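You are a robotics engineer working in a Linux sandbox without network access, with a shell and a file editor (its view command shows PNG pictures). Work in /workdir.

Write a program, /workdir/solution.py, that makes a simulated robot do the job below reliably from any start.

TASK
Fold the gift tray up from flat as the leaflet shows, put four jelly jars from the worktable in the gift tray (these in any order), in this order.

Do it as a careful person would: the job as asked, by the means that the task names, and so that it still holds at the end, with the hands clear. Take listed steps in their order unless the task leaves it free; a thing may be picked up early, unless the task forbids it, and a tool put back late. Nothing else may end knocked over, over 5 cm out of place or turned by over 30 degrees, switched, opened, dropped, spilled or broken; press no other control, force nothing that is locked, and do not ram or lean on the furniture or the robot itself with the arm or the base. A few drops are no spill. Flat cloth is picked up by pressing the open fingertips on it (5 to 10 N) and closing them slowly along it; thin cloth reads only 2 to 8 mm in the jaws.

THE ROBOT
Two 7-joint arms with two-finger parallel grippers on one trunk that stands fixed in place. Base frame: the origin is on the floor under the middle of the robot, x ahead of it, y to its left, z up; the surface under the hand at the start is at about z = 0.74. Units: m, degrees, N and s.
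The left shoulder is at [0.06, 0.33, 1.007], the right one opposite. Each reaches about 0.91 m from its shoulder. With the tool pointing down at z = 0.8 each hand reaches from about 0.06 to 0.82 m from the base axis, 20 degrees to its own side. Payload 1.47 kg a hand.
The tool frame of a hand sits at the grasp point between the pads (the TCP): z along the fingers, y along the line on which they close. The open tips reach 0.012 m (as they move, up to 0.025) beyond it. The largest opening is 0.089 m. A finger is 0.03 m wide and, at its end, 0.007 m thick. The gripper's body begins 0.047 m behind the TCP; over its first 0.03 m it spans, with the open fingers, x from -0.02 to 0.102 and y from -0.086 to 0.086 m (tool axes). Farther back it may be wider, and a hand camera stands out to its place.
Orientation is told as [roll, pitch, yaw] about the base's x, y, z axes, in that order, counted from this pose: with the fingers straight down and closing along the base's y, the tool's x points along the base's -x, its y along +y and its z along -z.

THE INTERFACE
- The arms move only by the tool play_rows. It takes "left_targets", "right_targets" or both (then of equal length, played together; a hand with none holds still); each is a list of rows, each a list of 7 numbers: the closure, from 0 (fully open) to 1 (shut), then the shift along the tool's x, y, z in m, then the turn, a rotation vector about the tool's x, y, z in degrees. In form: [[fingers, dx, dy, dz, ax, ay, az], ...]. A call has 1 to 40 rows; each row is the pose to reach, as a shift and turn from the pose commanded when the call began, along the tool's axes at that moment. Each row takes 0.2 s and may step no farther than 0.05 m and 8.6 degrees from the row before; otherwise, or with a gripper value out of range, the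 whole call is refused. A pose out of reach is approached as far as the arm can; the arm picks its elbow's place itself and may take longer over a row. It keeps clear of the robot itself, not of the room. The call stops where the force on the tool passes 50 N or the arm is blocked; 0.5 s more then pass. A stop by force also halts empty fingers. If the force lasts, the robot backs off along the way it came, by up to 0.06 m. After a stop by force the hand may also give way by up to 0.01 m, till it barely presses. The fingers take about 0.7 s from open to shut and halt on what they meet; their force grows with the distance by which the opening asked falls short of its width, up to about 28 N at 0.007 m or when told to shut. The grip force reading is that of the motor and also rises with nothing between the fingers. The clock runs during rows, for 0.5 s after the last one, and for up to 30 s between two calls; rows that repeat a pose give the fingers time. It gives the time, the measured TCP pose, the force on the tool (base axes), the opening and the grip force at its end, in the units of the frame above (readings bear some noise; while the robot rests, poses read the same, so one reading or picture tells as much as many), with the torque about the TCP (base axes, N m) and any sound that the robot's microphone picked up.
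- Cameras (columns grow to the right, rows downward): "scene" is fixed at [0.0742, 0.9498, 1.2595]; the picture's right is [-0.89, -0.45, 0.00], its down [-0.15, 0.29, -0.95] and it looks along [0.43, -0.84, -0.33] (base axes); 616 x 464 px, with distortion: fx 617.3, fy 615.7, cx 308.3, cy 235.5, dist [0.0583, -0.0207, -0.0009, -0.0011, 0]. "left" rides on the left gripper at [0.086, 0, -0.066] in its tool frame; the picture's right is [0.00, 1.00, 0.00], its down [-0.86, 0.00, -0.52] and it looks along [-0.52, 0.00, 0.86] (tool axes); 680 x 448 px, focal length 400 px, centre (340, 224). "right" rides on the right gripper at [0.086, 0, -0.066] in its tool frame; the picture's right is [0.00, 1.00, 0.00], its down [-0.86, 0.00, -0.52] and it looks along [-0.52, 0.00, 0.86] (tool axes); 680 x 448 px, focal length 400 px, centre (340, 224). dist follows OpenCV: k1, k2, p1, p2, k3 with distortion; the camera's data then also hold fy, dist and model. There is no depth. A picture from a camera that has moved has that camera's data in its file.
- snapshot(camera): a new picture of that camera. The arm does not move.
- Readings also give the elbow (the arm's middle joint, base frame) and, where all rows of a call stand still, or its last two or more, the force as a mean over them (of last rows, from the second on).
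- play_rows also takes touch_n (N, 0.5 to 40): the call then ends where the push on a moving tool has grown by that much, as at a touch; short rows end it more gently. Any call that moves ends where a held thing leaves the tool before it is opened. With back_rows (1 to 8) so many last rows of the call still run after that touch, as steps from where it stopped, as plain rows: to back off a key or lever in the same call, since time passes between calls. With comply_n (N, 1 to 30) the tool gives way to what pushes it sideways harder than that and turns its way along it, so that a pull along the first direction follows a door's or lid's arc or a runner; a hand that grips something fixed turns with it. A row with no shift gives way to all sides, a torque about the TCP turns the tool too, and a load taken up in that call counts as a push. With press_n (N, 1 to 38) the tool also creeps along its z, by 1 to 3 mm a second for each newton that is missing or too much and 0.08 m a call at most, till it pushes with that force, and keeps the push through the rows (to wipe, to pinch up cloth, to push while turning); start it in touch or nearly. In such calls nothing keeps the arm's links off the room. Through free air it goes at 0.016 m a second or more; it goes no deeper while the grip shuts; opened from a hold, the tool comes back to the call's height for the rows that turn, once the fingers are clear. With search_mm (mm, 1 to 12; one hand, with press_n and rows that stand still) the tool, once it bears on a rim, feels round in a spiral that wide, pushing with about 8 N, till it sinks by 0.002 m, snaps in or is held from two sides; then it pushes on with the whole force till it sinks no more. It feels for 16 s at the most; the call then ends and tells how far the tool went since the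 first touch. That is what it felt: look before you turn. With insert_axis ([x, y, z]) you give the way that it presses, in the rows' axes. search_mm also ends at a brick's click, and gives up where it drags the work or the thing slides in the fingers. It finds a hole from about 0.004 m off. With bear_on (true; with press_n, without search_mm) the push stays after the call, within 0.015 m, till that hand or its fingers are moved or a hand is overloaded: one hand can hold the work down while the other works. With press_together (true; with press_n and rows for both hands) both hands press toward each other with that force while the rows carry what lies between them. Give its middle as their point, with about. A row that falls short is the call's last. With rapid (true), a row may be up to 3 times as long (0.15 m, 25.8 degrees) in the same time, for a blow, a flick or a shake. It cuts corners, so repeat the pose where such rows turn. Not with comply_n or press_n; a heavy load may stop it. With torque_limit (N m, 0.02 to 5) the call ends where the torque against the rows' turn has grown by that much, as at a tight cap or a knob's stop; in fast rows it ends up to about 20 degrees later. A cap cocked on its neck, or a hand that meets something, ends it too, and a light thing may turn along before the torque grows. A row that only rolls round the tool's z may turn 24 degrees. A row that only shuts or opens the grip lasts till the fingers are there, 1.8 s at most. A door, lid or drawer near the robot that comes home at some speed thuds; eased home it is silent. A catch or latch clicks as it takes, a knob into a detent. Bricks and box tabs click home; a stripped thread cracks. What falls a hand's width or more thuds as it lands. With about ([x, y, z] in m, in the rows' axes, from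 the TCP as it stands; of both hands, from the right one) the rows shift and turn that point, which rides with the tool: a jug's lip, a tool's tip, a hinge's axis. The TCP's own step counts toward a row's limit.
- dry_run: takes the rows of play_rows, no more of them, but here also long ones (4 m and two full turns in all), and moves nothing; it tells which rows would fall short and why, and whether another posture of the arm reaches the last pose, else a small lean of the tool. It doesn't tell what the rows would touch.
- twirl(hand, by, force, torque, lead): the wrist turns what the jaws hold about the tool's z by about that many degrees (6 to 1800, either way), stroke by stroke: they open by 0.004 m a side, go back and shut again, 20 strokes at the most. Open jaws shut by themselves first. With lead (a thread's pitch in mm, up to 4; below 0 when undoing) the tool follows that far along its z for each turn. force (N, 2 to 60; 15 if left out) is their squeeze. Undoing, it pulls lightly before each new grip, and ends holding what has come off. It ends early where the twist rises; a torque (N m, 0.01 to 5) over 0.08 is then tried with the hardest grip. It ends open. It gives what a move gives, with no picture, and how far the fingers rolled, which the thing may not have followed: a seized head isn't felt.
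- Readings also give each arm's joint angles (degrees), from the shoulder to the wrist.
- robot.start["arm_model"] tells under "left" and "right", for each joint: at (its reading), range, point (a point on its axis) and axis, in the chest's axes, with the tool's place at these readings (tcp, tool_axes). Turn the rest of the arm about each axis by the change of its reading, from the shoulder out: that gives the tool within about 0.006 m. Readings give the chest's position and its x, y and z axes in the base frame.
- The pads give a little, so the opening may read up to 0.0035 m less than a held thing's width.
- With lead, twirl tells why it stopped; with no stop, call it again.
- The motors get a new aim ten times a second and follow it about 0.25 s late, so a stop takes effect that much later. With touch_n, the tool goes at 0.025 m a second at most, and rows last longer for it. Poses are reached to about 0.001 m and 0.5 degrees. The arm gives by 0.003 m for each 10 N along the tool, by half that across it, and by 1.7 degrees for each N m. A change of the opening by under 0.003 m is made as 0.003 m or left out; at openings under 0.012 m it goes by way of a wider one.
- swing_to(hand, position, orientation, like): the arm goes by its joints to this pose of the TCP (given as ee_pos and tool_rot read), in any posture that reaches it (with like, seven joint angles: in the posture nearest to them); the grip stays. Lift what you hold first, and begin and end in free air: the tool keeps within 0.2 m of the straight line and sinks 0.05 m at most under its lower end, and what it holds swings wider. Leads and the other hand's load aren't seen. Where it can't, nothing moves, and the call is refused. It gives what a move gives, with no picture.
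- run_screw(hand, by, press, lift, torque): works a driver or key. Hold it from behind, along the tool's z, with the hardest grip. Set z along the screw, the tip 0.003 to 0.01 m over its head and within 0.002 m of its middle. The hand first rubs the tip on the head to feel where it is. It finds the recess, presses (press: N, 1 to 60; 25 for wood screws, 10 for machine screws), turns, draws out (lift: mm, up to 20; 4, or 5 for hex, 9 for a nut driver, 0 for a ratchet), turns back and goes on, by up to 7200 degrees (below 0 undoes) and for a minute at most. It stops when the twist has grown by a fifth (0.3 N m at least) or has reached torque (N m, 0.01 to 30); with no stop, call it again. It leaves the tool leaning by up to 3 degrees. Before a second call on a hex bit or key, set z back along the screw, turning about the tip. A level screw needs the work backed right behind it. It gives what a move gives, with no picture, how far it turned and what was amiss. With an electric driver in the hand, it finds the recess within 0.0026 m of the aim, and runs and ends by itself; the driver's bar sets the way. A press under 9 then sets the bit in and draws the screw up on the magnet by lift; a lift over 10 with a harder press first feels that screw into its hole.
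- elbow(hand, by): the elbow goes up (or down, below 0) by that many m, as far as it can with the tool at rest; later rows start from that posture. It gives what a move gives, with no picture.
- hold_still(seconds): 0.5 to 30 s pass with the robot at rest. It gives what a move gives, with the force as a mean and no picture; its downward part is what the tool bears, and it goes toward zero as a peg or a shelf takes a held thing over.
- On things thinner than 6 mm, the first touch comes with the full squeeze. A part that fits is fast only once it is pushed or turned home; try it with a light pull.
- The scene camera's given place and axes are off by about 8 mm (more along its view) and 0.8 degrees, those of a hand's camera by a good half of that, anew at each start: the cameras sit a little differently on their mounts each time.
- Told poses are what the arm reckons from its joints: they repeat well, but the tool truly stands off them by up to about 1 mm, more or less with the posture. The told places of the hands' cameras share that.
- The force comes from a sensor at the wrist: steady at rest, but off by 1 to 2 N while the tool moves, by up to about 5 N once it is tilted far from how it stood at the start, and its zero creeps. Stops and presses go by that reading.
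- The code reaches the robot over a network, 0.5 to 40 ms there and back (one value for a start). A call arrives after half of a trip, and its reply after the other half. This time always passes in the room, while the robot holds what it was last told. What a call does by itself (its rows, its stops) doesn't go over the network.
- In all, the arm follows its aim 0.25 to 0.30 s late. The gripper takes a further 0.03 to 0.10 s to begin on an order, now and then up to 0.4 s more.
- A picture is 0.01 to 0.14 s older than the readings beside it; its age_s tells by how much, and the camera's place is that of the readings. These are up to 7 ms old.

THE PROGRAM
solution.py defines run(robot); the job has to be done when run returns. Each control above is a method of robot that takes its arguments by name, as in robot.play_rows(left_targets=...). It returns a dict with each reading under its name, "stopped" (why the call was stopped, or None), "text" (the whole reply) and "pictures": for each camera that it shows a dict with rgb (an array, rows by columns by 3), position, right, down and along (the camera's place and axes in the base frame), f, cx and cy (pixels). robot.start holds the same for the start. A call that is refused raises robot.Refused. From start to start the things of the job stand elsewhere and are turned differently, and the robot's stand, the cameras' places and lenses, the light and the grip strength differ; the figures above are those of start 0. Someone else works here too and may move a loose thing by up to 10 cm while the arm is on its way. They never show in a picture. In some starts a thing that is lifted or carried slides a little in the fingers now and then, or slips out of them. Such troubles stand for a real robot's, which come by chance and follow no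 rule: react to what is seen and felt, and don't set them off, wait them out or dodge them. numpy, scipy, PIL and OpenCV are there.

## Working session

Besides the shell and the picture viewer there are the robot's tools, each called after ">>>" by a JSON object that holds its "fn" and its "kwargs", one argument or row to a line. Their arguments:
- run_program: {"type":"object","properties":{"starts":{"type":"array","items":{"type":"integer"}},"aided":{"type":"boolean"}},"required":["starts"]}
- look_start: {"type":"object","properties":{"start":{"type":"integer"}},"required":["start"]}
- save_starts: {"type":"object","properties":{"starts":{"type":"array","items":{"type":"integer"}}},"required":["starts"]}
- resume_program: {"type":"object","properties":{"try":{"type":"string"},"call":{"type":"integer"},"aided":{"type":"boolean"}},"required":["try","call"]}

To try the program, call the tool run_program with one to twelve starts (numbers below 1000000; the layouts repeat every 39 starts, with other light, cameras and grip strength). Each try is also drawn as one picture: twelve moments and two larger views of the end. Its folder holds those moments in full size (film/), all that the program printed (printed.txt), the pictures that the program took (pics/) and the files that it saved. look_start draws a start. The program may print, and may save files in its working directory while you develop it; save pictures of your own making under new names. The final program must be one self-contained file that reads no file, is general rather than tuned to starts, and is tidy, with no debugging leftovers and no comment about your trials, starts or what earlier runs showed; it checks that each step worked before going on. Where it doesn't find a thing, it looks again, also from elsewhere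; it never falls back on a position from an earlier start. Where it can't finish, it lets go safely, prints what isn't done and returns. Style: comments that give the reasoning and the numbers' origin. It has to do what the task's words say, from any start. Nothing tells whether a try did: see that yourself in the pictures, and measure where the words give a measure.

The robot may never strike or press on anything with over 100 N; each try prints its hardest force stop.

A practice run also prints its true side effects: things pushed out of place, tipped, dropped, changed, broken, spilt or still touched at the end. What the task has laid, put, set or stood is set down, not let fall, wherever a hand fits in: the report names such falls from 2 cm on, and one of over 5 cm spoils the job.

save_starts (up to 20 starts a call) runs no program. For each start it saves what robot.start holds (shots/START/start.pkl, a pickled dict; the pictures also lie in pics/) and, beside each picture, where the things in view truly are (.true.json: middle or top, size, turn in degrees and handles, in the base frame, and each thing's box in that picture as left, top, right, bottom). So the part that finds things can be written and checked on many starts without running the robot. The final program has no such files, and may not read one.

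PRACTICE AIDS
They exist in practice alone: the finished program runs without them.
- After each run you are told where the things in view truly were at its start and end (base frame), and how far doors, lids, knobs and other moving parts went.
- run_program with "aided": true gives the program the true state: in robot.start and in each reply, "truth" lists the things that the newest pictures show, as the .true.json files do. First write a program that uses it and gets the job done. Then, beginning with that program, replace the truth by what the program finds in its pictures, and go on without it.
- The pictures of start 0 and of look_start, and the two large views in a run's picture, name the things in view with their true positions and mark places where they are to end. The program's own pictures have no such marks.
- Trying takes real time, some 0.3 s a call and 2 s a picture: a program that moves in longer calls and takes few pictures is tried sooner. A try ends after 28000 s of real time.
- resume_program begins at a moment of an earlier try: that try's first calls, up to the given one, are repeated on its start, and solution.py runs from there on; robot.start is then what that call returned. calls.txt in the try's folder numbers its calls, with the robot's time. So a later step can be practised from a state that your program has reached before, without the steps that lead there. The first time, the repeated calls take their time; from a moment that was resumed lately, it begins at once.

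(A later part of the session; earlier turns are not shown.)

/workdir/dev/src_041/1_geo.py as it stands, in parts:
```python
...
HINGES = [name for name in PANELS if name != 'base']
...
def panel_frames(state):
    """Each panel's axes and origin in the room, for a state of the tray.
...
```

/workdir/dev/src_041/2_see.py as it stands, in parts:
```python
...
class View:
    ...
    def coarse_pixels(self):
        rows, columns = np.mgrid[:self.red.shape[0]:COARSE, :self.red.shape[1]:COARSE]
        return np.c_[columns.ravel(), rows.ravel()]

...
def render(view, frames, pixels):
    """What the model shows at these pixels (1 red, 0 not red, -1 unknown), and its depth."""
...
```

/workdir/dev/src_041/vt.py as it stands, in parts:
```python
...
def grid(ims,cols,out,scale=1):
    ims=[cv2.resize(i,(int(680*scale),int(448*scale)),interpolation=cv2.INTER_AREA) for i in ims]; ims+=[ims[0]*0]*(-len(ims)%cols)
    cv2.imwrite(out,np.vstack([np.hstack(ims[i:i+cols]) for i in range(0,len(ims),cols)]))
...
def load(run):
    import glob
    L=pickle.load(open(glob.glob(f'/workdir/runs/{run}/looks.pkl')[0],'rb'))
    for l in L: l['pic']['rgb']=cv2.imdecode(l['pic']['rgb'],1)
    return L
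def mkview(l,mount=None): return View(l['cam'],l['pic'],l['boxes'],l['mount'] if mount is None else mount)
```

```bash
cd /workdir; cat src/3_arms.py src/4_job.py
```

```text
# --------------------------------------------------------------------------- moving

STILL = (Pose(),) * 3       # rows that leave a hand where it is
OUTER, INNER = 1, -1        # of two fingers astride an end wall
SHOULDER = vec(0.06, 0.33, 1.007)   # the left one, from the robot's description


class Arms:
    """Moves the hands through poses in the room's frame. A pose's empty fields stay as they are."""

    def __init__(self, robot):
        self.robot, self.readings = robot, robot.start
        self.clicks = 0     # heard so far
        self.aim = {hand: Pose(*self.pose(hand), min(self.opening(hand), OPEN)) for hand in SIDE}

    def pose(self, hand):
        turn = Rotation.from_euler('xyz', self.readings[hand + '_tool_rot'], degrees=True)
        return np.array(self.readings[hand + '_ee_pos']), turn.as_matrix() @ upright(0)

    def opening(self, hand):
        return self.readings[hand + '_opening']

    def force(self, hand):
        return np.array(self.readings[hand + '_ft_force'])

    def boxes(self):
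        return [box for hand in SIDE for box in hand_boxes(*self.pose(hand), self.opening(hand))]

    def call(self, control, **arguments):
        """Calls one of the robot's controls, and keeps its readings and what was heard."""
        reply = getattr(self.robot, control)(**arguments)
        self.clicks += str(reply.get('heard')).count('click')
        if control != 'snapshot':
            self.readings = reply
        return reply

    def wait(self, seconds):
        self.call('hold_still', seconds=seconds)

    def move(self, hand, *way, step=0.04, turn=8, **options):
        """Goes through the poses in straight rows. Tells whether it got to the end."""
        poses, last = [], self.aim[hand]
        for goal in way:
            goal = Pose(*(old if new is None else new for new, old in zip(goal, last)))
            shift = goal.place - last.place
            twist = Rotation.from_matrix(last.axes.T @ goal.axes).as_rotvec()
            count = 1 + int(max(np.linalg.norm(shift) / step, np.degrees(np.linalg.norm(twist)) / turn))
            poses += [Pose(last.place + shift * t, last.axes @ rotation(twist * t), goal.opening)
                      for t in np.linspace(0, 1, count + 1)[1:]]
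            last = goal
        for first in range(0, len(poses), 40):
            batch, (place, axes, _) = poses[first:first + 40], self.aim[hand]
            rows = [[max(0, 1 - pose.opening / OPEN), *axes.T @ (pose.place - place),
                     *Rotation.from_matrix(axes.T @ pose.axes).as_rotvec(degrees=True)]
                    for pose in batch]
            reply = self.call('play_rows', **{hand + '_targets': np.array(rows).tolist()}, **options)
            self.aim[hand] = batch[-1]
            # The reply has a line that begins "left hand ..." when a row fell short.
            short = reply['stopped'] or any(key.startswith(hand + ' hand') for key in reply)
            if short or 'press_n' in options:
                self.take_stock(hand)
            if 'left the tool' in str(reply['stopped']):
                # Card that springs off the fingers stops the arm like a lost load; the way is still free.
                nearest = np.argmin([np.linalg.norm(pose.place - self.aim[hand].place) for pose in batch])
                return self.move(hand, *poses[first + nearest:], step=step, turn=turn, **options)
            if short:
                return False
        return True

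    def take_stock(self, hand):
        """Counts further rows from where the hand is read to be."""
        self.aim[hand] = Pose(*self.pose(hand), self.aim[hand].opening)

    def travel(self, hand, *way, **options):
        """A move through free air. Rows are relative, so it ends by clearing what errors add up."""
        arrived = self.move(hand, *way, Pose(), **options)
        self.take_stock(hand)
        return arrived

    def settle(self, hand, yaw):
        """Swings an arm that waits at its side into its plain posture, with the hand at yaw 0 or 180.

        Under rows the upper arm gathers a twist, and at first the wrist may be wound either way.
        """
        plain = vec(0, -25, 0, 136, 0, 68, yaw - 175)       # as read there; -175 is the wrist's stop
        if np.abs(self.readings[hand + '_joint angles'] - plain)[[2, 6]].max() > 12:
            try:
                self.call('swing_to', hand=hand, position=self.readings[hand + '_ee_pos'],
                          orientation=[0, 0, yaw], like=plain.tolist())
            except self.robot.Refused:
                return      # the next rows then turn the hand, only with less room to spare
            self.take_stock(hand)

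    def rise(self, hand, height):
        """Lifts the fingertips straight up to this height over the table, if they are lower."""
        aim = self.aim[hand]
        climb = TABLE + height + tip_length(aim.opening) - aim.place[2]
        if climb > 0.002:
            self.travel(hand, shifted(aim, climb * EZ))

    def ease_off(self, hand):
        """Ends a press. The firmest bends the arm by about 12 mm, so this leaves the tips 2 cm clear."""
        self.travel(hand, shifted(self.aim[hand], 0.035 * EZ), step=0.012)


def sweep(path, start, end, step=6):
    """The poses along path(angle), from just after `start` to `end`."""
    return [path(angle) for angle in np.linspace(start, end, 2 + int(abs(end - start) / step))[1:]]


class Tray:
    """What is known of the tray, and poses of a hand in the tray's frame."""

    def __init__(self):
        self.state = dict.fromkeys(['x', 'y', 'turn', *HINGES], 0.0)

    @property
    def axes(self):
        return about(EZ, self.state['turn'])

    @property
    def origin(self):
        return vec(self.state['x'], self.state['y'], TABLE)

    def to_room(self, point):
        return self.origin + self.axes @ point

    def from_room(self, point):
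        return self.axes.T @ (point - self.origin)

    def tip(self, point, axes, opening=0.0, offset=(0, 0, 0)):
        """The pose that puts the fingertips' middle, plus `offset` in tool axes, at the point."""
        axes = self.axes @ axes
        return Pose(self.to_room(point) - axes @ (tip_length(opening) * EZ + offset), axes, opening)

    def under_flap(self, hinge, outward, length, angle, lean, facing):
        """The shut fingers' narrow side against the underside of a flap raised by `angle`.

        The flap's edge rides 14 mm up the finger while the finger is the steeper of the
        two; after that the finger's corner bears on the flap, 14 mm from the edge.
        """
        cos, sin = cos_sin(angle)
        along, under = cos * outward + sin * EZ, sin * outward - cos * EZ
        axes = about(np.cross(EZ, outward), lean) @ facing
        point = hinge + CARD / 2 * (EZ + under) + length * along
        point += 0.014 * (axes[:, 2] if angle < 90 - lean else -along)
        return self.tip(point, axes, offset=-HALF_FINGER * np.sign(facing[:, 0] @ outward) * EX)

    def behind_ear(self, sx, sy, angle):
        """The shut fingers, upright, against the outer face of an ear turned in by `angle`."""
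        cos, sin = cos_sin(self.state['wall', sx])
        wall_up, inward = vec(sx * cos, 0, sin), vec(-sx * sin, 0, cos)
        cos, sin = cos_sin(angle)
        along, behind = cos * sy * EY + sin * inward, sin * sy * EY - cos * inward
        # The fingers' section is the pads (30 x 13 mm) crossed with their backs (16 x 25 mm).
        thickness = max(np.abs(behind[:2]) @ half for half in ((0.015, 0.0065), (0.008, 0.0125)))
        point = (vec(sx * WALL_HINGE, sy * EAR_HINGE, CARD / 2) + 0.035 * wall_up
                 + 0.047 * along + (thickness + CARD / 2) * behind)
        return self.tip(vec(*point[:2], 0.02), upright(0))

    def pad(self, which, sy, x, out, z, lean, opening, up_the_pad=0.0):
        """The tip of the OUTER or INNER finger's pad at `out` along the tray's end sy.

        The jaws close along the tray and the hand leans outward by `lean`.
        """
        axes = about(np.cross(EZ, sy * EY), lean) @ upright(0)
        return self.tip(vec(x, sy * out, z), axes, opening, (0, which * sy * opening / 2, -up_the_pad))

    def under_end(self, sy, x_start, angle):
        """The outer pad under an end's strip: it raises the strip, then past 92 bends its top.

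        The open pad, leaning by 45 degrees, is a ramp under the strip's overhanging corner.
        Once it is clear of the table the hand moves to the middle and stands up a little.
        """
        lean = np.interp(angle, (0, 90), (45, 25))
        x = np.interp(angle, (20, 45), (x_start, 0))
        opening = np.interp(angle, (30, 80), (OPEN, 0.05))
        cos, sin = cos_sin(angle)
        if angle <= 92:
            # As in under_flap, the edge rides 12 mm up the pad till the strip is the steeper.
            up_the_pad = np.interp(angle + lean, (87, 93), (0.012, 0))
            out, z, length = END_HINGE, CARD / 2, 0.097 + up_the_pad
        else:
            # The outer wall stands against the ears, and its top edge is the hinge now.
            up_the_pad, out, z, length = 0, END_HINGE - 0.001, CARD / 2 + TOP_HINGE - END_HINGE, 0.044
        return self.pad(OUTER, sy, x, out + length * cos + CARD / 2 * sin,
                        z + length * sin - CARD / 2 * cos, lean, opening, up_the_pad)


def leaning(heading, lean):
    """Tool axes with the fingers pointing `lean` ahead of straight down, and the camera on top."""
    return about(EZ, heading) @ about(EY, -lean) @ upright(180)


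def stretch(hand, place, axes):
    """The distance from shoulder to wrist, which lies 0.247 behind the TCP and 0.076 to the arm's side."""
    _, _, along = span = axes.T @ (place - SHOULDER * (1, SIDE[hand], 1)) - 0.247 * EZ
    return np.hypot(along, np.hypot(*span[:2]) - 0.076)


def plan_grasp(jar, others, failed):
    """The hand, heading and lean with which to take a jar that stands among the others.

    It shuns plans like those that have `failed`. Costs are counted in m of room for the fingers.
    """
    def cost(plan):
        hand, heading, lean = plan
        # Below the lids the fingers take 66 x 88 mm; more than 8 mm of room is of no use.
        gap = 0.008
        for other in others:
            ahead, aside, _ = about(EZ, -heading) @ vec(*(other - jar), 0)
            gap = min(gap, np.hypot(max(abs(ahead + 0.008) - 0.033, 0), max(abs(aside) - 0.044, 0)) - JAR_RADIUS)
        # The arm is straight at 0.644, and leaning keeps the wrist back.
        too_far = max(0, stretch(hand, vec(*jar, TABLE + JAR_HEIGHT), leaning(heading, lean)) - 0.62)
        if hand == 'left':
            awkward = 1e-4 * abs(heading + 5) + 2e-4 * (lean - 28)
        else:   # the table's right side is crowded, so this wrist is kept to the left and back
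            awkward = 0.003 + 2e-4 * abs(heading + 25) + 1e-4 * abs(lean - 40)
        again = sum(0.004 for used, before in failed if used == hand and abs(before - heading) < 12)
        return too_far + awkward + again - gap

    # At a lean of 28 degrees the camera looks straight down; beyond 52 the wrist nears the other lids.
    return min(product(SIDE, range(-50, 41, 5), range(28, 53, 4)), key=cost)

# -------------------------------------------------------------------------- the job

# While it is folded, the tray's middle lies this far behind the table's edge: its weight
# is still on the table, and the ends' strips overhang by a finger's width.
SETBACK = 0.031
WORK_Y = 0.01           # between the shoulders, so that both hands reach both ends
FIRM_HOLD = 33          # keeps the tray in place under the 20 N that a long wall takes
LIGHT_HOLD = 18         # ears and ends take under 10 N, and this leaves room under the stop at 50 N
KEPT = 0.6              # a crease keeps about this share of a bend that is held for 20 s

GRIP_HEIGHT = 0.046     # of the TCP over a jar's foot: the fingers' links stay over the other lids
CARRY = 0.078           # how far a jar is lifted: 2 cm over the walls and the other lids
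JAR_OPENING = 0.056     # 6 mm of room on each side of a jar
# The jars' places leave room for a finger on both sides. They lie a little toward the back
# and are filled from the back, as the hand leans in over the front wall.
SPOTS = [vec(x, y) for x in (0.032, -0.019) for y in (0.043, -0.043)]


class Job:
    """The steps of the job, with what has been seen so far."""

    def __init__(self, robot):
        self.robot, self.arms, self.tray = robot, Arms(robot), Tray()
        self.mounts = {camera: np.zeros(6) for camera in ('scene', *SIDE)}
        self.calibrated = set()                 # the hands whose cameras' mounts are known well
        self.facing = dict.fromkeys(SIDE, 0)    # each hand's yaw: 0 or 180
        self.edge = None                        # the table's front edge: x at y = 0, and its turn
        self.holder = None                      # the hand that presses the base down
        self.seen_by = None                     # the hand that last measured the tray
        self.placed = []                        # the jars in the tray, in its frame

    # ---- looking

    def view(self, camera):
        picture = self.arms.call('snapshot', camera=camera)['pictures'][camera]
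        return View(camera, picture, self.arms.boxes(), self.mounts[camera])

    def search(self):
        """Finds the tray roughly, with all three cameras."""
        self.tray.state = search_tray([self.view(camera) for camera in self.mounts], self.tray.state)

    def view_from(self, hand, yaw, height, along=0.0):
        """A picture from `height` over the tray, with the tray clear of the fingers' images."""
        axes = upright(yaw)
        # The camera stands 86 mm out along the tool's x, and its picture begins right under it.
        pose = self.tray.tip(vec(0, along, height) + (0.2 * height - 0.02) * axes[:, 0], axes, OPEN)
        # An upright hand doesn't reach much beyond x = 0.6, and the other hand waits on its side.
        pose.place[0] = min(pose.place[0], 0.6)
        pose.place[1] = SIDE[hand] * max(SIDE[hand] * pose.place[1], -0.07)
        self.arms.rise(hand, 0.08)
        self.arms.travel(hand, pose)
        return self.view(hand)

    def look(self, hand, *scans):
        """Measures the tray. `scans` give the angles to try for hinges that have just moved."""
        along = 0.11 * SIDE[hand] if self.holder else 0.0
        for height in (0.19, 0.25, 0.21, 0.3):
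            view = self.view_from(hand, self.facing[hand], height, along)
            state, mounts = self.tray.state, {}
            if hand not in self.calibrated:     # one picture gives at least the camera's height and tilt
                mounts[hand] = self.mounts[hand]
                state = fit_edges([view], state, POSE_SPREAD, mounts, reaches=(20, 12, 6))
            state = measure_tray(view, state, scans)
            share, count = agreement(view, state, 3)
            if share > 0.6 and count > 80:
                self.tray.state, self.seen_by = state, hand
< truncated lines 292-364 >
...= [], self.arms.aim[hand].place[2]
        for (x, y), share in zip(track[1:], np.cumsum(lengths) / lengths.sum()):
            # It takes up only 55 to 100 % of the hand's turn, so the hand turns half as far again.
            tray.state.update(x=x, y=y, turn=start + 1.5 * (turn - start) * share)
            way.append(tray.tip(vec(0.015, 0, 0), upright(self.facing[hand]), OPEN))
            way[-1].place[2] = height
        tray.state['turn'] = start + 0.85 * (turn - start)
        self.arms.move(hand, *way, step=0.006, turn=2, press_n=8)
        self.arms.ease_off(hand)

    def slide(self, hand, setback, slack):
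        """Brings the tray square to the table's edge, with its middle `setback` behind it.

        The tray lags a little behind the fingers, so this may take a few rounds.
        """
        for _ in range(8):
            self.look(hand)
            state = self.tray.state
            askew = END_EDGE * np.radians(abs(state['turn'] - self.edge[1]))
            if max(abs(self.behind_edge(self.tray.origin) - setback), askew, abs(state['y'] - WORK_Y) / 4) < slack:
                return
            if SIDE[hand] * state['y'] > -0.05:
                self.drag(hand, setback)
            else:
                self.park(hand)
                self.drag(OTHER[hand], setback)
                self.park(OTHER[hand])
        raise Unfinished('the tray does not slide into place')

    def hold(self, hand, x, y, opening, force):
        """Presses the card down with one hand, which stays there. False if it couldn't land."""
        if not self.land(hand, x, y, opening):
            return False
        self.holder = hand
        self.arms.move(hand, *STILL, press_n=3)
        self.arms.move(hand, *STILL, press_n=force, bear_on=True)
        # The bent arm pushes sideways too; going along with that, at 2.5 N a mm, frees the grip on the table.
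        give = self.arms.force(hand) * (1, 1, 0) / 2500
        self.arms.move(hand, shifted(self.arms.aim[hand], give), *STILL, press_n=force, bear_on=True)
        return True

    def let_go(self):
        if self.holder:
            hand, self.holder = self.holder, None
            self.arms.ease_off(hand)
            self.arms.rise(hand, 0.09)

    def at_edge(self, sy=0):
        """Whether the tray lies safely at the table's edge, with the strip of end `sy` well over it."""
        corner = self.tray.to_room(vec(-END_HALF_WIDTH, sy * END_EDGE, 0))
        return (0.018 < self.behind_edge(self.tray.origin) < 0.048 and abs(self.tray.state['y'] - WORK_Y) < 0.04
                and abs(self.tray.state['turn'] - self.edge[1]) < 6 and (not sy or self.behind_edge(corner) < -0.02))

    def secure(self, worker, yaw, force, overhang=0, spot=0.003, opening=0.0):
        """Has the other hand hold the tray down at the table's edge, and the worker look at it.

        The holder presses with `force` at X = `spot`, on its own half of the tray.
        `overhang` names an end whose strip has to be over the edge.
        """
        holder = OTHER[worker]
        spot = vec(spot, 0.062 * SIDE[holder], 0)
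        if self.holder != holder or self.arms.force(holder)[2] < force / 2:     # a force stop ends the press
            self.let_go()
        if self.holder is None or self.facing[worker] != yaw:
            self.park(worker, yaw)
        for _ in range(4):
            if self.holder is None:
                if self.facing[holder] == 0:
                    self.park(holder, 180)
                self.slide(holder, SETBACK, 0.005)
                if not self.hold(holder, *spot[:2], opening, force):
                    continue
            if self.seen_by != worker:
                self.look(worker)
            astray = self.tray.from_room(self.arms.pose(holder)[0]) - spot
            if self.at_edge(overhang) and np.hypot(*astray[:2]) < 0.015:
                return
            self.let_go()
            self.park(worker)
        raise Unfinished('the tray does not stay in place')

    def approach(self, hand, pose, beside):
        """Comes down from over the walls at `beside` (tray axes) from the pose, and moves in."""
        beside = shifted(pose, self.tray.axes @ beside)
        self.arms.travel(hand, shifted(beside, 0.08 * EZ))
        return self.arms.move(hand, beside, touch_n=10) and self.arms.move(hand, pose)

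    # ---- folding

    def prepare(self):
        """Finds the blank, draws it toward the table's edge and calibrates both hand cameras."""
        self.search()
        for hand in SIDE:
            self.park(hand, 180)
        hand = 'left' if self.tray.state['y'] > -0.03 else 'right'
        views = []
        for height in (0.24, 0.3, 0.36):
            if self.edge is None:
                views.append(self.view_from(hand, self.facing[hand], height))
                self.measure_edge(views)
        if self.edge is None:
            raise Unfinished("the table's edge is not to be seen")
        self.slide(hand, SETBACK + 0.02, 0.015)
        for hand in (hand, OTHER[hand]):
            self.calibrate(hand)
            self.park(hand)
        # The blank now hides the edge in the middle, but the waiting hands see it on both sides.
        self.measure_edge(views + [self.view(hand) for hand in SIDE])

    def crease_back_wall(self):
        """Starts the back wall's crease, as no finger gets under that wall on the table.

        The left hand pins the wall and the right lifts the rest of the blank by its front edge.
        """
        wall = 'wall', BACK
        for lift in (62, 72, 80):
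            self.secure('right', 180, 25, spot=0.092, opening=OPEN)

            def path(angle):
                return self.tray.under_flap(vec(WALL_HINGE, -0.085, 0), -EX, WALL_HINGE + WALL_EDGE,
                                            angle, 35 - 0.3 * angle, upright(180))

            if self.approach('right', path(-3), -0.015 * EX):
                self.arms.move('right', *sweep(path, -3, lift, 4), step=0.02)
                self.arms.wait(10)
                self.arms.move('right', *sweep(path, lift, 25, 4), step=0.02)
                self.arms.travel('right', shifted(path(25), -0.02 * EX), shifted(path(25), vec(-0.03, 0, 0.04)))
            self.let_go()
            self.park('right')
            self.tray.state[wall] = 0.4 * lift
            self.look('left', {wall: range(0, 60, 2)})
            if self.tray.state[wall] > 20:      # its edge is then 18 mm up: room for a fingertip
                return
        raise Unfinished('the back wall takes no crease')

    def fold_wall(self, sx):
        """Bends a long wall over the base with the right hand, till it stays upright."""
        wall, tray, arms = ('wall', sx), self.tray, self.arms
        yaw = 180 if sx == FRONT else 0         # keeps the camera on the inner side, off the table
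        hinge = vec(sx * WALL_HINGE, -0.06, 0)

        def path(angle):
            lean = max(0, 40 - 0.4 * angle) if sx == FRONT else 0
            return tray.under_flap(hinge, sx * EX, WALL_EDGE - WALL_HINGE, angle, lean, upright(yaw))

        def felt():
            """The wall's angle, from where the finger's corner is: the arm gives under the load."""
            place, axes = arms.pose('right')
            corner = place + axes @ vec(-HALF_FINGER * np.sign(upright(yaw)[0, 0] * sx), 0, tip_length(0))
            out, _, up = (tray.from_room(corner) - hinge - CARD / 2 * EZ) * (sx, 1, 1)
            return np.degrees(np.arctan2(up, out) + np.arcsin(CARD / 2 / np.hypot(up, out)))

        # From above, a low wall can look just like a steep one, so each sweep begins as low as it
        # can: under the overhanging front wall, or with the fingertip just clear of the table.
        start, bend = -10 if sx == FRONT else 18, 91 / KEPT
        # The first bend is the stiffest and shifts the tray, so it is measured again before the rest.
        for fresh in [True] + 5 * [False]:
            self.secure('right', yaw, FIRM_HOLD)
            asked = 135
            if self.approach('right', path(start), sx * 0.015 * EX):
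                arms.move('right', *sweep(path, start, asked))
                if not fresh:
                    # From about 138 degrees the ears drag on the end panels; 35 N is well under a force stop.
                    while bend - felt() > 0.7 and asked < 185 and np.linalg.norm(arms.force('right')) < 35:
                        asked += min(10, 1.3 * (bend - felt()))
                        arms.move('right', path(asked))
                    arms.wait(25)
                arms.move('right', *sweep(path, asked, 50 if fresh else 75))
                tray.state[wall] = 60 if fresh else 95
            self.look('right', {wall: range(start, 130, 2)}, {('ear', sx, -1): range(-70, 10, 3)})
            tray.state['ear', sx, 1] = tray.state['ear', sx, -1]    # out of sight, but bent alike
            # Folding the ears takes about 4 degrees off again, and the ends need 84.
            if tray.state[wall] > 88.5:
                return
            if not fresh:
                bend = min(168, bend + (91 - tray.state[wall]) / KEPT)
        raise Unfinished('a long wall does not stay up')

    def fold_ear(self, hand, sx):
        """Turns an ear in, far past square, till it stays across the tray's end."""
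        ear, sy = ('ear', sx, SIDE[hand]), SIDE[hand]

        def path(angle):
            return self.tray.behind_ear(sx, sy, angle)

        bend = 90 / KEPT
        for _ in range(4):
            self.secure(hand, 0, LIGHT_HOLD)
            start = self.tray.state[ear] - 15
            if self.approach(hand, path(start), np.zeros(3)):
                self.arms.move(hand, *sweep(path, start, bend, 8))
                self.arms.wait(20)
                self.arms.move(hand, *sweep(path, bend, 75, 8))
                self.tray.state[ear] = KEPT * bend
            self.look(hand, {('wall', sx): range(70, 110, 2)}, {ear: range(-70, 130, 3)})
            if self.tray.state[ear] > 80:       # the outer wall pushes it the rest of the way
                return
            bend = min(168, bend + 10)
        raise Unfinished('an ear does not stay in')

    def raise_end(self, hand):
        """Stands an end's outer wall up and bends its top inward, so that both stay half folded."""
        sy, tray, arms = SIDE[hand], self.tray, self.arms
        # The pad's middle passes 23 mm in front of the table's edge: 8 mm of room beside it.
        x_start = -self.behind_edge(tray.to_room(vec(0, sy * END_EDGE, 0))) - HALF_FINGER - 0.008

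        def path(angle):
            return tray.under_end(sy, x_start, angle)

        if self.approach(hand, path(-3), sy * 0.015 * EY):
            arms.move(hand, *sweep(path, -3, 92, 4), *sweep(path, 92, 180, 4))
            arms.wait(15)
            arms.move(hand, *sweep(path, 180, 92), shifted(path(92), tray.axes @ vec(0, sy * 0.05, 0.02)))
            tray.state.update({('outer', sy): KEPT * 88, ('top', sy): KEPT * 80, ('inner', sy): 2})
        arms.rise(hand, 0.13)

    def roll_end(self, hand):
        """Rolls a half-folded end over the ears and pinches it shut between the jaws."""
        sy, tray, arms = SIDE[hand], self.tray, self.arms
        # The jaws come in from outside round the slanting strip, and the inner pad bears down on it ...
        arms.travel(hand, tray.pad(INNER, sy, 0, 0.165, 0.13, 45, 0.055), tray.pad(INNER, sy, 0, 0.165, 0.088, 45, 0.055))
        way = [tray.pad(INNER, sy, 0, out, z, 45, 0.055)
               for out, z in ((0.125, 0.088), (0.1, 0.089), (0.086, 0.084), (0.075, 0.074))]
        arms.move(hand, *way, step=0.008, turn=4)
        # ... then the outer pad keeps the outer wall upright while the hand stands up, sinks and shuts.
        # The tabs scrape over the base; low down, the jaws have the leverage for that.
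        for out, z, lean, opening in ((0.114, 0.036, 34, 0.051), (0.114, 0.036, 22, 0.047),
                                      (0.114, 0.036, 10, 0.043), (0.114, 0.034, 0, 0.04),
                                      (0.113, 0.024, 0, 0.036), (0.112, 0.012, 0, 0.032),
                                      (0.111, 0.008, 0, 0.022), (0.1105, 0.008, 0, 0.015),
                                      (0.11, 0.008, 0, 0.009)):
            if not arms.move(hand, tray.pad(OUTER, sy, 0, out, z, lean, opening), step=0.008, turn=4):
                break
        else:
            arms.move(hand, Pose(opening=0.0), *STILL * 4)
        pinched = abs(arms.opening(hand) - 3 * CARD) < 0.003    # outer wall, ear and inner wall
        arms.move(hand, Pose(opening=arms.opening(hand) + 0.018), Pose())
        arms.rise(hand, 0.1)
        return pinched

    def press_tabs(self, hand):
        """Presses on a rolled end's top, over the inner wall, which sends its tabs into the slots."""
        sy, arms = SIDE[hand], self.arms
        arms.travel(hand, self.tray.tip(vec(0, sy * 0.101, 0.085), upright(0)))
        arms.move(hand, self.tray.tip(vec(0, sy * 0.101, 0.061), upright(0)), touch_n=8)
        for force in (15, 24):      # more than that slides off the narrow top
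            arms.move(hand, *STILL, *STILL, press_n=force)
        arms.ease_off(hand)

    def fold_end(self, hand):
        """Closes one end of the tray, going on each time from the state that it is seen in."""
        sy = SIDE[hand]
        outer, top, inner = ((name, sy) for name in END_PANELS)
        closed = {hinge: FOLDED[hinge] for hinge in (outer, top, inner)}
        clicks, presses = self.arms.clicks, 0
        for _ in range(8):
            flat, pinched = self.tray.state[outer] < 25, False
            self.secure(hand, 0, LIGHT_HOLD, overhang=sy if flat else 0)
            if flat:
                self.raise_end(hand)
            else:
                pinched = self.roll_end(hand)
                self.tray.state.update(closed)
            if pinched:
                self.press_tabs(hand)
                presses += 1
            self.look(hand, {outer: range(0, 96, 3)}, {top: range(0, 91, 15), inner: range(-15, 110, 3)})
            # Unlocked, it springs back to about 55. Each tab clicks; if that wasn't heard, it is done over.
            if pinched and self.tray.state[outer] > 80 and (self.arms.clicks >= clicks + 2 or presses > 2):
                self.tray.state.update(closed)
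                return
        raise Unfinished(f'the {hand} end does not close')

    def fold_walls(self):
        self.crease_back_wall()
        for sx in (FRONT, BACK):
            self.fold_wall(sx)

    def fold_ears(self):
        for hand in ('right', 'left'):
            for sx in (BACK, FRONT):
                self.fold_ear(hand, sx)

    def fold_ends(self):
        for hand in ('left', 'right'):
            self.fold_end(hand)

    def slide_back(self):
        """Slides the tray back, till all of it stands 4 cm from the table's edge."""
        self.let_go()
        for hand in SIDE:
            self.park(hand, 180)
        self.slide('left', WALL_HINGE + 0.04, 0.012)
```

```bash
cd /workdir; cat src/5_jars.py; cat src/mk.sh; ls src; cat runs/046_start2037/calls.txt | cut -c1-150; cat runs/046_start2037/printed.txt
```

```text
    # ---- filling

    def in_tray(self, jar):
        x, y, _ = np.abs(self.tray.from_room(vec(*jar, TABLE)))
        return x < WALL_HINGE and y < END_HINGE

    def survey(self):
        """The jars that stand on the table and are still needed, the nearest first."""
        self.park('right')
        self.arms.rise('left', 0.12)
        # The hand stays short of the leaflets, and leans so that its camera looks 17 degrees ahead.
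        for ahead, ys in ((0.2, (0.15, 0.03, -0.09)), (0.12, (-0.11, 0.0, 0.17, 0.28)), (0.22, (0.26, 0.1, -0.05))):
            views = []
            for y in ys:
                self.arms.travel('left', Pose(vec(self.edge[0] + ahead, y, TABLE + 0.25), leaning(0, 48), OPEN))
                views.append(self.view('left'))
            jars = [jar for jar in find_lids(views, TABLE + JAR_HEIGHT) if not self.in_tray(jar)]
            if jars:
                return sorted(jars[:len(SPOTS) - len(self.placed)], key=lambda jar: jar[0])
        raise Unfinished('no other upright jar is to be seen')

    def spot_tray(self, hand):
        """Measures the folded tray from where the hand is. Gives the view, or None if it isn't there."""
        view = self.view(hand)
        state = fit_edges([view], {**self.tray.state, **FOLDED}, POSE_SPREAD, reaches=(20, 10, 5))
        share, count = agreement(view, state, 5)
        if share < 0.7 or count < 40:
            return None
        self.tray.state = state
        return view

    def look_into_tray(self, hand):
        """A view from straight over the folded tray, which is searched for if it has been moved."""
        self.arms.rise(hand, 0.1)
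        for height in (0.2, 0.24, 0.18, 0.28):
            self.arms.travel(hand, Pose(self.tray.to_room(vec(-0.04, 0, height)), leaning(0, 28)))
            if view := self.spot_tray(hand):
                return view
            self.search()
        raise Unfinished('the tray is not to be made out')

    def count_jars(self, hand):
        """Notes where jars stand in the tray."""
        self.arms.rise(hand, 0.12)
        self.arms.move(hand, Pose(opening=OPEN))
        lids = find_lids([self.look_into_tray(hand)], TABLE + CARD + JAR_HEIGHT)
        self.placed = [self.tray.from_room(vec(*jar, TABLE))[:2] for jar in lids if self.in_tray(jar)]

    def has_jar(self, hand):
        """The pads give by up to 3.5 mm, so a jar reads 0.039 to 0.043, or 0.035 by its lid."""
        return self.arms.aim[hand].opening == 0 and 0.033 < self.arms.opening(hand) < 0.047

    def pick(self, hand, jar, heading, lean):
        """Takes a jar and lifts it over the tray's walls. False if it is gone or has slipped out."""
        arms = self.arms
        # From here the camera sees the lid from straight above, clear of the fingers.
        over = vec(*(jar - 0.03 * vec(*cos_sin(heading))), TABLE + GRIP_HEIGHT + 0.09)
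        # The hand goes straight ahead to it, as leaflets stand close beside the jars.
        entry = vec(self.edge[0] + 0.1, jar[1], TABLE + 0.2)
        arms.travel(hand, Pose(entry, leaning(0, 28), JAR_OPENING), Pose(over, leaning(heading, lean)))
        # A faint lid will do here, since its place is known.
        lids = find_lids([self.view(hand)], TABLE + JAR_HEIGHT, least=0.35)
        seen = [lid for lid in lids if np.linalg.norm(lid - jar) < 0.015]
        if seen:
            place = vec(*seen[0], TABLE + GRIP_HEIGHT)
            if arms.travel(hand, Pose(place + 0.045 * EZ)) and arms.move(hand, Pose(place), touch_n=6):
                arms.move(hand, Pose(opening=0.0), Pose())
            if self.has_jar(hand):
                arms.move(hand, Pose(place + CARRY * EZ), Pose(), step=0.02)
        return self.has_jar(hand)

    def lower(self, hand):
        """Lowers a jar till it touches. True if it then stands on the table or the tray's base."""
        arms = self.arms
        arms.move(hand, Pose(vec(*arms.aim[hand].place[:2], TABLE + GRIP_HEIGHT - 0.006)), touch_n=5)
        # It may have slid down in the fingers a little; a wall or another jar is 53 mm higher.
        return arms.pose(hand)[0][2] < TABLE + GRIP_HEIGHT + 0.028

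    def release(self, hand):
        self.arms.move(hand, Pose(opening=JAR_OPENING), Pose())
        self.arms.rise(hand, 0.12)

    def set_in(self, hand, lean):
        """Stands the jar on the free spot, after a look whether the tray is still there."""
        arms, tray = self.arms, self.tray
        # The first spot that is free; failing that, the one farthest from the jars that are in.
        spot = max(SPOTS, key=lambda spot: min([0.046] + [np.linalg.norm(spot - jar) for jar in self.placed]))

        def over(x):
            return Pose(tray.to_room(vec(x, spot[1], GRIP_HEIGHT + CARRY)), leaning(tray.state['turn'], lean))

        for _ in range(4):
            # The more the hand leans, the farther back it has to be to see the tray past the jar.
            arms.travel(hand, over(-0.02 - 0.002 * (lean - 28)))
            if not self.has_jar(hand):
                return
            if not self.spot_tray(hand):
                self.look_into_tray(hand)
            arms.travel(hand, over(spot[0]))
            if not self.has_jar(hand) or self.lower(hand) or not self.has_jar(hand):
                return
            arms.move(hand, over(spot[0]))
        raise Unfinished('a jar finds no place in the tray')

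    def fill(self):
        """Stands the jars in the tray one by one, and counts them after each."""
        hand, loose, failed = 'left', [], []
        self.count_jars(hand)
        for _ in range(16):
            if len(self.placed) >= len(SPOTS):
                return
            if not loose:
                hand, loose = 'left', self.survey()
            jar, before = loose.pop(0), len(self.placed)
            idle, (hand, heading, lean) = hand, plan_grasp(jar, loose, failed)
            if idle != hand:
                self.park(idle)
            carried = self.pick(hand, jar, heading, lean)
            if carried:
                self.set_in(hand, lean)
            self.release(hand)
            if carried:
                self.count_jars(hand)
            if len(self.placed) > before:
                failed = []
            else:       # it was moved, couldn't be reached or has slipped out, so look afresh
                loose, failed = [], failed + [(hand, heading)]
        raise Unfinished('a jar can not be brought into the tray')

    def withdraw(self):
        """Sets down what is held, lets go of the tray and takes both hands clear."""
        self.let_go()
        for hand in SIDE:
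            if self.has_jar(hand):
                self.lower(hand)
                self.release(hand)
        for hand in SIDE:
            self.park(hand)


def run(robot):
    job = Job(robot)
    steps = {'bring the blank to the edge': job.prepare,
             'fold the long walls up': job.fold_walls,
             'fold the ears in': job.fold_ears,
             'roll the ends over and lock them': job.fold_ends,
             'slide the tray back': job.slide_back,
             'put the jars in': job.fill}
    try:
        for name in list(steps):
            steps[name]()
            del steps[name]
    except (Unfinished, robot.Refused) as trouble:
        print(f'Stopped: {trouble}. Not done: {"; ".join(steps)}. Jars in the tray: {len(job.placed)} of 4.')
    job.withdraw()
#!/bin/bash
cd /workdir; cat src/1_geo.py src/2_see.py src/3_arms.py src/4_job.py src/5_jars.py > solution.py; for f in "$@"; do cat src/$f.py >> solution.py; done; python3 -m py_compile solution.py
1_geo.py
2_see.py
3_arms.py
4_job.py
5_jars.py
dbg.py
mk.sh
raw.py
raw2.py
res.py
resume.py
t_lid.py
t_start.py
vt.py
x1.py
1 0.1 s snapshot
2 0.1 s snapshot
3 0.2 s snapshot
4 3.3 s play_rows
5 7.2 s swing_to
6 9.2 s play_rows
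7 12.7 s swing_to
8 15.1 s play_rows
9 15.1 s snapshot
10 16.4 s play_rows
11 16.4 s snapshot
12 17.0 s snapshot
13 17.0 s snapshot
14 17.1 s snapshot
15 18.8 s play_rows
16 18.8 s snapshot
17 19.3 s snapshot
18 19.3 s snapshot
19 19.4 s snapshot
20 21.2 s play_rows
21 21.3 s snapshot
22 21.9 s snapshot
23 21.9 s snapshot
24 22.0 s snapshot
25 25.9 s play_rows
26 25.9 s snapshot
27 26.4 s snapshot
28 26.5 s snapshot
29 26.5 s snapshot
30 28.8 s play_rows
31 32.9 s play_rows
Stopped: the tray is not to be made out. Not done: bring the blank to the edge; fold the long walls up; fold the ears in; roll the ends over and lock them; slide the tray back; put the jars in. Jars in the tray: 0 of 4.
END 31 calls; odd: []
```

```bash
cd /workdir; sed -n 40,125p src/4_job.py; cat src/dbg.py
```

```text
        """Finds the tray roughly, with all three cameras."""
        self.tray.state = search_tray([self.view(camera) for camera in self.mounts], self.tray.state)

    def view_from(self, hand, yaw, height, along=0.0):
        """A picture from `height` over the tray, with the tray clear of the fingers' images."""
        axes = upright(yaw)
        # The camera stands 86 mm out along the tool's x, and its picture begins right under it.
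        pose = self.tray.tip(vec(0, along, height) + (0.2 * height - 0.02) * axes[:, 0], axes, OPEN)
        # An upright hand doesn't reach much beyond x = 0.6, and the other hand waits on its side.
        pose.place[0] = min(pose.place[0], 0.6)
        pose.place[1] = SIDE[hand] * max(SIDE[hand] * pose.place[1], -0.07)
        self.arms.rise(hand, 0.08)
        self.arms.travel(hand, pose)
        return self.view(hand)

    def look(self, hand, *scans):
        """Measures the tray. `scans` give the angles to try for hinges that have just moved."""
        along = 0.11 * SIDE[hand] if self.holder else 0.0
        for height in (0.19, 0.25, 0.21, 0.3):
            view = self.view_from(hand, self.facing[hand], height, along)
            state, mounts = self.tray.state, {}
            if hand not in self.calibrated:     # one picture gives at least the camera's height and tilt
                mounts[hand] = self.mounts[hand]
                state = fit_edges([view], state, POSE_SPREAD, mounts, reaches=(20, 12, 6))
            state = measure_tray(view, state, scans)
            share, count = agreement(view, state, 3)
            if share > 0.6 and count > 80:
                self.tray.state, self.seen_by = state, hand
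                self.mounts.update(mounts)
                return
            if not self.holder:     # then it may have been moved
                self.search()
        raise Unfinished('the tray is not to be made out')

    def calibrate(self, hand):
        """Finds how a hand's camera truly sits, from views of the blank from three sides."""
        for _ in range(3):
            # Turning the hand shows the camera's shift and tilt, moving it along shows its twist.
            # The wrist has room to turn only through the hand's own side.
            views = [self.view_from(hand, SIDE[hand] * yaw, height, SIDE[hand] * along)
                     for yaw, height, along in ((180, 0.24, -0.07), (90, 0.22, 0.03), (0, 0.24, -0.07),
                                                (0, 0.16, 0.14), (90, 0.18, 0.14), (180, 0.16, 0.14))]
            mounts = {hand: np.zeros(6)}
            state = fit_edges(views, self.tray.state, POSE_SPREAD, mounts, reaches=(20, 12, 6, 3, 3))
            # The views agree to about 1 mm, the arm's own error, unless the blank was moved between them.
            if all(agreement(view, state, 4)[0] > 0.7 for view in views):
                self.mounts[hand], self.tray.state = mounts[hand], state
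                self.calibrated.add(hand)
                return
            self.look(hand)
        raise Unfinished(f'the pictures of the {hand} camera do not agree')

    def measure_edge(self, views):
        for view in views:
            view.set_mount(self.mounts[view.camera])
        self.edge = find_table_edge(views) or self.edge

    def behind_edge(self, point):
        """How far a point of the room lies behind the table's front edge."""
        return about(EZ, self.edge[1])[:, 0] @ (point - self.edge[0] * EX)

    # ---- bringing the tray and the hands into place

    def park(self, hand, yaw=None):
        """Takes a hand out to its side, and turns it there to yaw 0 or 180 if asked."""
        self.arms.rise(hand, 0.09)
        # Near the table's edge nothing stands in the camera's way; 0.36 until the edge is known.
        place = vec(self.edge[0] + 0.04 if self.edge else 0.36, WORK_Y + 0.3 * SIDE[hand], TABLE + 0.25)
        # Straight back first, since a slanting way would brush what stands beside the jars.
        back = vec(place[0], self.arms.aim[hand].place[1], place[2])
        self.arms.travel(hand, Pose(back, upright(self.facing[hand])), Pose(place))
        if yaw is not None:
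            self.facing[hand] = yaw
        self.arms.settle(hand, self.facing[hand])

    def land(self, hand, x, y, opening):
        """Brings the fingertips to just over the card. False if it has moved or something is in the way."""
        axes = upright(self.facing[hand])
        self.arms.travel(hand, self.tray.tip(vec(x, y, 0.075), axes, opening))
        # From this close, 20 pixels are 8 mm.
        if (agreement(self.view(hand), self.tray.state, 20)[0] > 0.5
                and self.arms.move(hand, self.tray.tip(vec(x, y, CARD + 0.002), axes, opening), touch_n=8)):
            return True
        self.arms.rise(hand, 0.09)
        return False


# ======================= development overlay (never in the final file) =======================
import pickle, time, traceback
np.set_printoptions(precision=4, suppress=True, linewidth=200)
LOG=[]
def _log(*a): LOG.append(' '.join(map(str,a)))
TRUTH={}; THINGS=[]; LOOKS=[]; STAGE=['']; NCALL=[0]; RAW=[]
def _truth_state():
    if 'gift tray' not in TRUTH: return None
    g=TRUTH['gift tray']; st=dict(x=g['centre'][0],y=g['centre'][1],turn=(g['yaw']+180)%180-90)
    for n,t in TRUTH.items():
        if 'now' in t and n.startswith('gift tray'): st[t['key']]=t['now']
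    return st
class Spy:
    def __init__(s,r): s.r=r; s.start=r.start; s.Refused=r.Refused; s.note(r.start); s.t=0
    def note(s,rep):
        t=rep.get('truth'); s.t=rep.get('t',getattr(s,'t',0))
        if t:
            t=t['things'] if isinstance(t,dict) else t; THINGS[:]=t
            for x in sorted(t,key=lambda x:x['name']!='gift tray'):
                if 'now' in x and x['name'].startswith('gift tray') and 'gift tray' in TRUTH:
                    g=TRUTH['gift tray']; w=x['name'].split()[2:]; c=about(EZ,-((g['yaw']+180)%180-90))@(vec(*x['pivot'])-vec(*g['centre'])); sx,sy=int(np.sign(c[0])),int(np.sign(c[1]))
                    x['key']=TRUTH[x['name']]['key'] if x['name'] in TRUTH else ('ear',sx,sy) if w[-1]=='ear' else ('top',sy) if w[-1]=='top' else (w[1],sy) if len(w)==3 else ('wall',sx)
                TRUTH[x['name']]=x
    def __getattr__(s,n):
        def f(**k):
            try: rep=getattr(s.r,n)(**k)
            except s.r.Refused as e: _log('  !',NCALL[0],'REFUSED',n,str(e)[:200]); raise
            NCALL[0]+=1; s.note(rep)
            odd=[key for key in rep if key.startswith(('left hand','right hand'))]
            h=k.get('hand') or ('left' if 'left_targets' in k else 'right')
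            if n!='snapshot': RAW.append((NCALL[0],STAGE[0],n,h,{a:b for a,b in k.items() if 'targets' not in a},{a:b for a,b in rep.items() if a not in('pictures','truth')}))
            if odd or rep.get('stopped') and not ('touch_n' in k and STAGE[0]=='lower'): _log('  !',NCALL[0],STAGE[0],h[0],odd and odd[0][:90],(rep.get('stopped') or '')[8:70],rep.get(h+'_ft_force'))
            if rep.get('heard'): _log('  heard',NCALL[0],rep['heard'])
            return rep
        return f
def _short(k): return k[0][0]+''.join('-+'[v>0] for v in k[1:])
def _tell(job):
    st=job.tray.state; tr=_truth_state() or {}
    e='(%+.0f %+.0f %+.1f)'%tuple((st[k]-tr[k])*m for k,m in (('x',1000),('y',1000),('turn',1))) if tr else ''
    sb=job.behind_edge(job.tray.origin)*1000 if job.edge else 0
    return 'sb%.0f y%.0f t%.1f%s '%(sb,st['y']*1000,st['turn'],e)+' '.join('%s%.0f'%(_short(k),st[k])+('/%.0f'%tr[k] if k in tr and abs(tr[k]-st[k])>2 else '') for k in HINGES if abs(st[k])>1.5 or abs(tr.get(k,0))>2)
_agree=agreement; AG=[None]
def agreement(*a): AG[0]=_agree(*a); return AG[0]
def _wrap(name,loud):
    old=getattr(Job,name)
    def new(self,*a,**k):
        before=STAGE[0]
        if loud: STAGE[0]=name
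        n0=NCALL[0]
        try: r=old(self,*a,**k)
        finally: STAGE[0]=before
        if name=='look': _log('   . %d %s %.2f/%d'%(NCALL[0],a[0][0],*AG[0]),_tell(self))
        elif name=='measure_edge': _log('edge',np.round(self.edge,4) if self.edge else None)
        elif name=='calibrate': _log('cal',a[0],np.round(self.mounts[a[0]]*1000,1),_tell(self))
        elif name=='land': _log('   . land %d %.2f/%d'%(NCALL[0],*AG[0]),r)
        elif name=='survey': _log(name,n0,np.round(np.array(r),3).tolist())
        elif name=='count_jars': _log(name,n0,np.round(np.array(self.placed),3).tolist())
        elif name=='spot_tray': _log('   . spot %d %.2f/%d'%(NCALL[0],*AG[0]),_tell(self)[:32])
        elif loud>1: _log('%s%s %d-%d t=%.0f ->%s'%(name,[x for x in a if isinstance(x,(str,int))],n0,NCALL[0],self.robot.t,r),_tell(self) if loud>2 else 'o%.4f'%self.arms.opening(a[0]))
        return r
    setattr(Job,name,new)
for _n,_l in dict(look=0,measure_edge=0,calibrate=1,slide=1,secure=1,approach=1,land=1,park=1,prepare=3,crease_back_wall=3,fold_wall=3,fold_ear=3,raise_end=2,roll_end=2,press_tabs=2,fold_end=3,survey=1,count_jars=1,spot_tray=0,pick=2,set_in=2,lower=1).items(): _wrap(_n,_l)
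_view=Job.view
def _v(self,camera):
    pic=self.arms.call('snapshot',camera=camera)['pictures'][camera]
    LOOKS.append(dict(call=NCALL[0],tag=STAGE[0],cam=camera,pic={**pic,'rgb':cv2.imencode('.png',pic['rgb'])[1]},truth=_truth_state(),things=list(THINGS),boxes=self.arms.boxes(),mount=self.mounts[camera].copy(),state=dict(self.tray.state),edge=self.edge,
        job=dict(facing=dict(self.facing),holder=self.holder,mounts=dict(self.mounts),aim={h:tuple(p) for h,p in self.arms.aim.items()})))
    return View(camera,pic,self.arms.boxes(),self.mounts[camera])
Job.view=_v
_run=run
def _save(): open('log.txt','w').write('\n'.join(LOG)+'\n'); pickle.dump(LOOKS,open('looks.pkl','wb')); pickle.dump(RAW,open('raw.pkl','wb'))
def run(robot):
    try: _run(Spy(robot))
    except Exception: traceback.print_exc(file=__import__('sys').stdout)
    finally:
        _save(); print('END',NCALL[0],'calls; odd:',[l[4:22] for l in LOG if l.startswith('  !')][:8])
```

```bash
cd /workdir; cat > dev/o1.py <<'E'
exec(open('/workdir/src/vt.py').read())
L=load('046_start2037')
print(len(L),[l['cam'] for l in L], L[0].keys())
ims=[]
for i in (3,4,8,12):
    l=L[i]; v=mkview(l); ims.append(l['pic']['rgb'][...,::-1]); ims.append(cv2.cvtColor((v.red*255).astype('u1'),cv2.COLOR_GRAY2BGR))
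grid(ims,2,'/workdir/dev/o1.png',0.8)
E
python3 dev/o1.py
```

```text
20 ['scene', 'left', 'right', 'right', 'right', 'scene', 'left', 'right', 'right', 'scene', 'left', 'right', 'right', 'scene', 'left', 'right', 'right', 'scene', 'left', 'right'] dict_keys(['call', 'tag', 'cam', 'pic', 'truth', 'things', 'boxes', 'mount', 'state', 'edge', 'job'])
```

View /workdir/dev/o1.png

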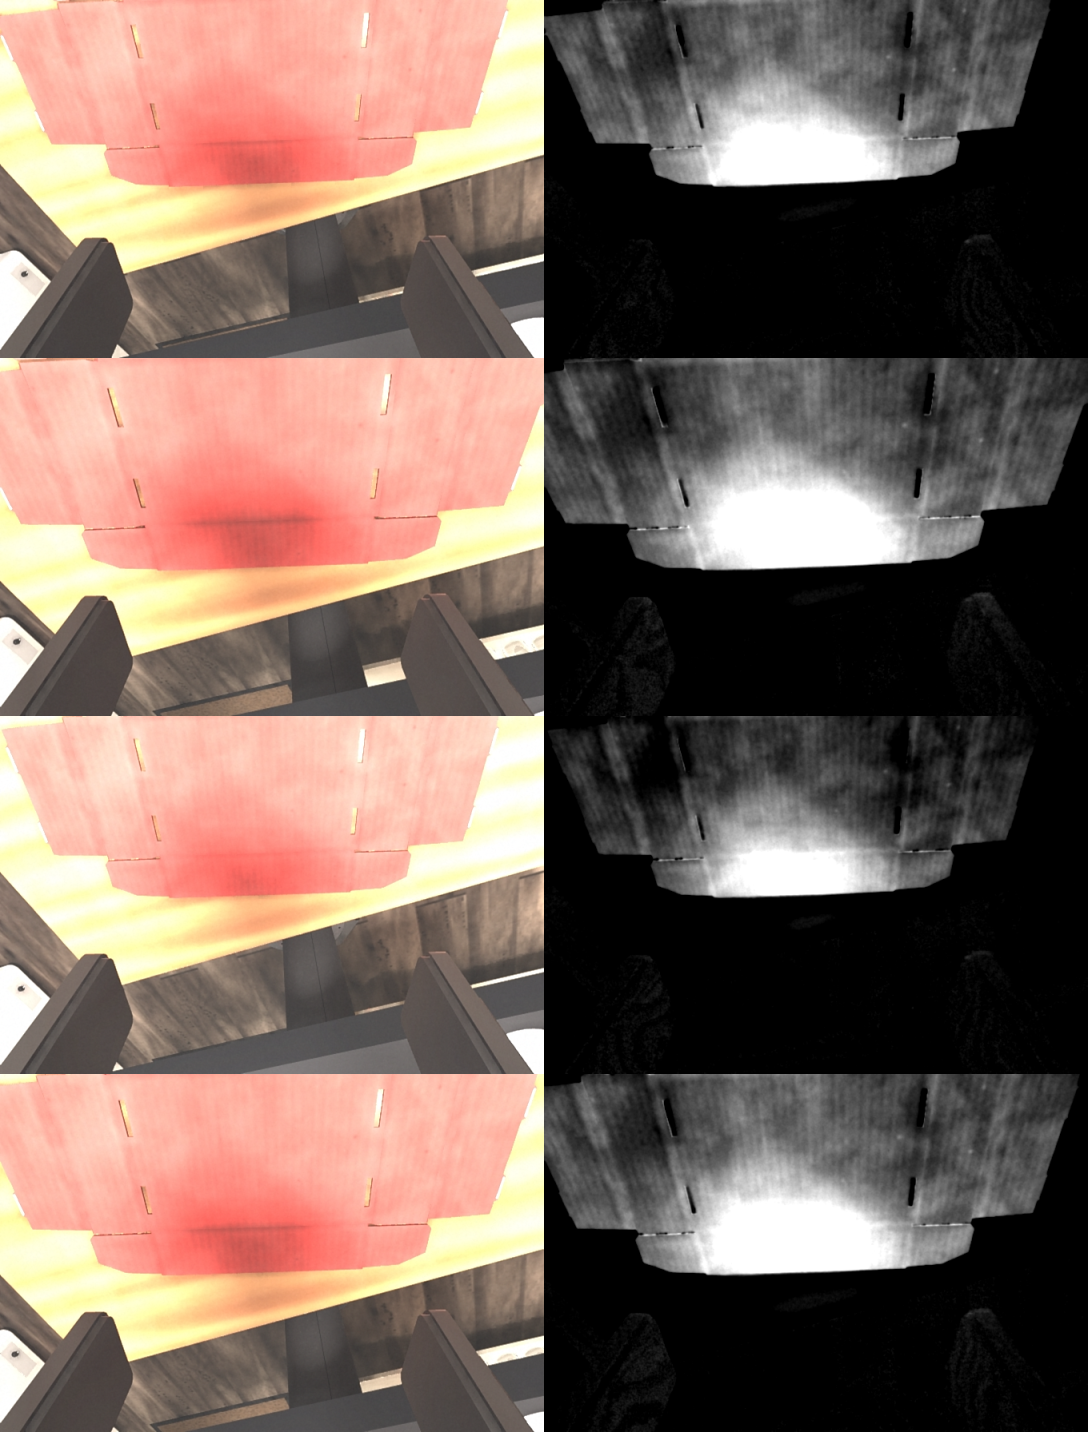

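```bash
cd /workdir; cat > dev/o2.py <<'E'
exec(open('/workdir/src/vt.py').read())
import matplotlib; matplotlib.use('Agg'); import matplotlib.pyplot as plt
runs=['046_start2037','046_start2026','046_start2009','046_start2008','046_start2006','046_start74']
fig,ax=plt.subplots(4,3,figsize=(15,13))
for k,run in enumerate(runs):
    L=load(run)
    for c,cam in enumerate(('left','right')):
        a=ax.ravel()[2*k+c]
        ls=[l for l in L if l['cam']==cam and l['truth']]
        ls=ls[::max(1,len(ls)//6)]
        for l in ls:
            v=mkview(l); st={**dict.fromkeys(HINGES,0),**l['truth']}
            sh=render(v,panel_frames(st),v.coarse_pixels())[0].reshape(v.coarse_red.shape)
            card=cv2.erode((sh==1).astype('u1'),np.ones((7,7)))>0; oth=cv2.erode((sh==0).astype('u1'),np.ones((7,7)))>0
            lg=v.logs[::4,::4]; m=lg@[1,-2,1]; g=np.exp(lg[...,1])-6
            a.plot(g[oth][::3],m[oth][::3],'b,'); a.plot(g[card][::3],m[card][::3],'r,')
        G=np.arange(30,256); a.plot(G,np.log(261/(G+6)),'k-')
        a.set_title(run+cam); a.set_ylim(-.5,1.3); a.set_xlim(0,256); a.grid()
plt.tight_layout(); plt.savefig('dev/o2.png',dpi=90)
E
python3 dev/o2.py
```

```text
Traceback (most recent call last):
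  File "/workdir/dev/o2.py", line 2, in <module>
    import matplotlib; matplotlib.use('Agg'); import matplotlib.pyplot as plt
    ^^^^^^^^^^^^^^^^^
ModuleNotFoundError: No module named 'matplotlib'
```

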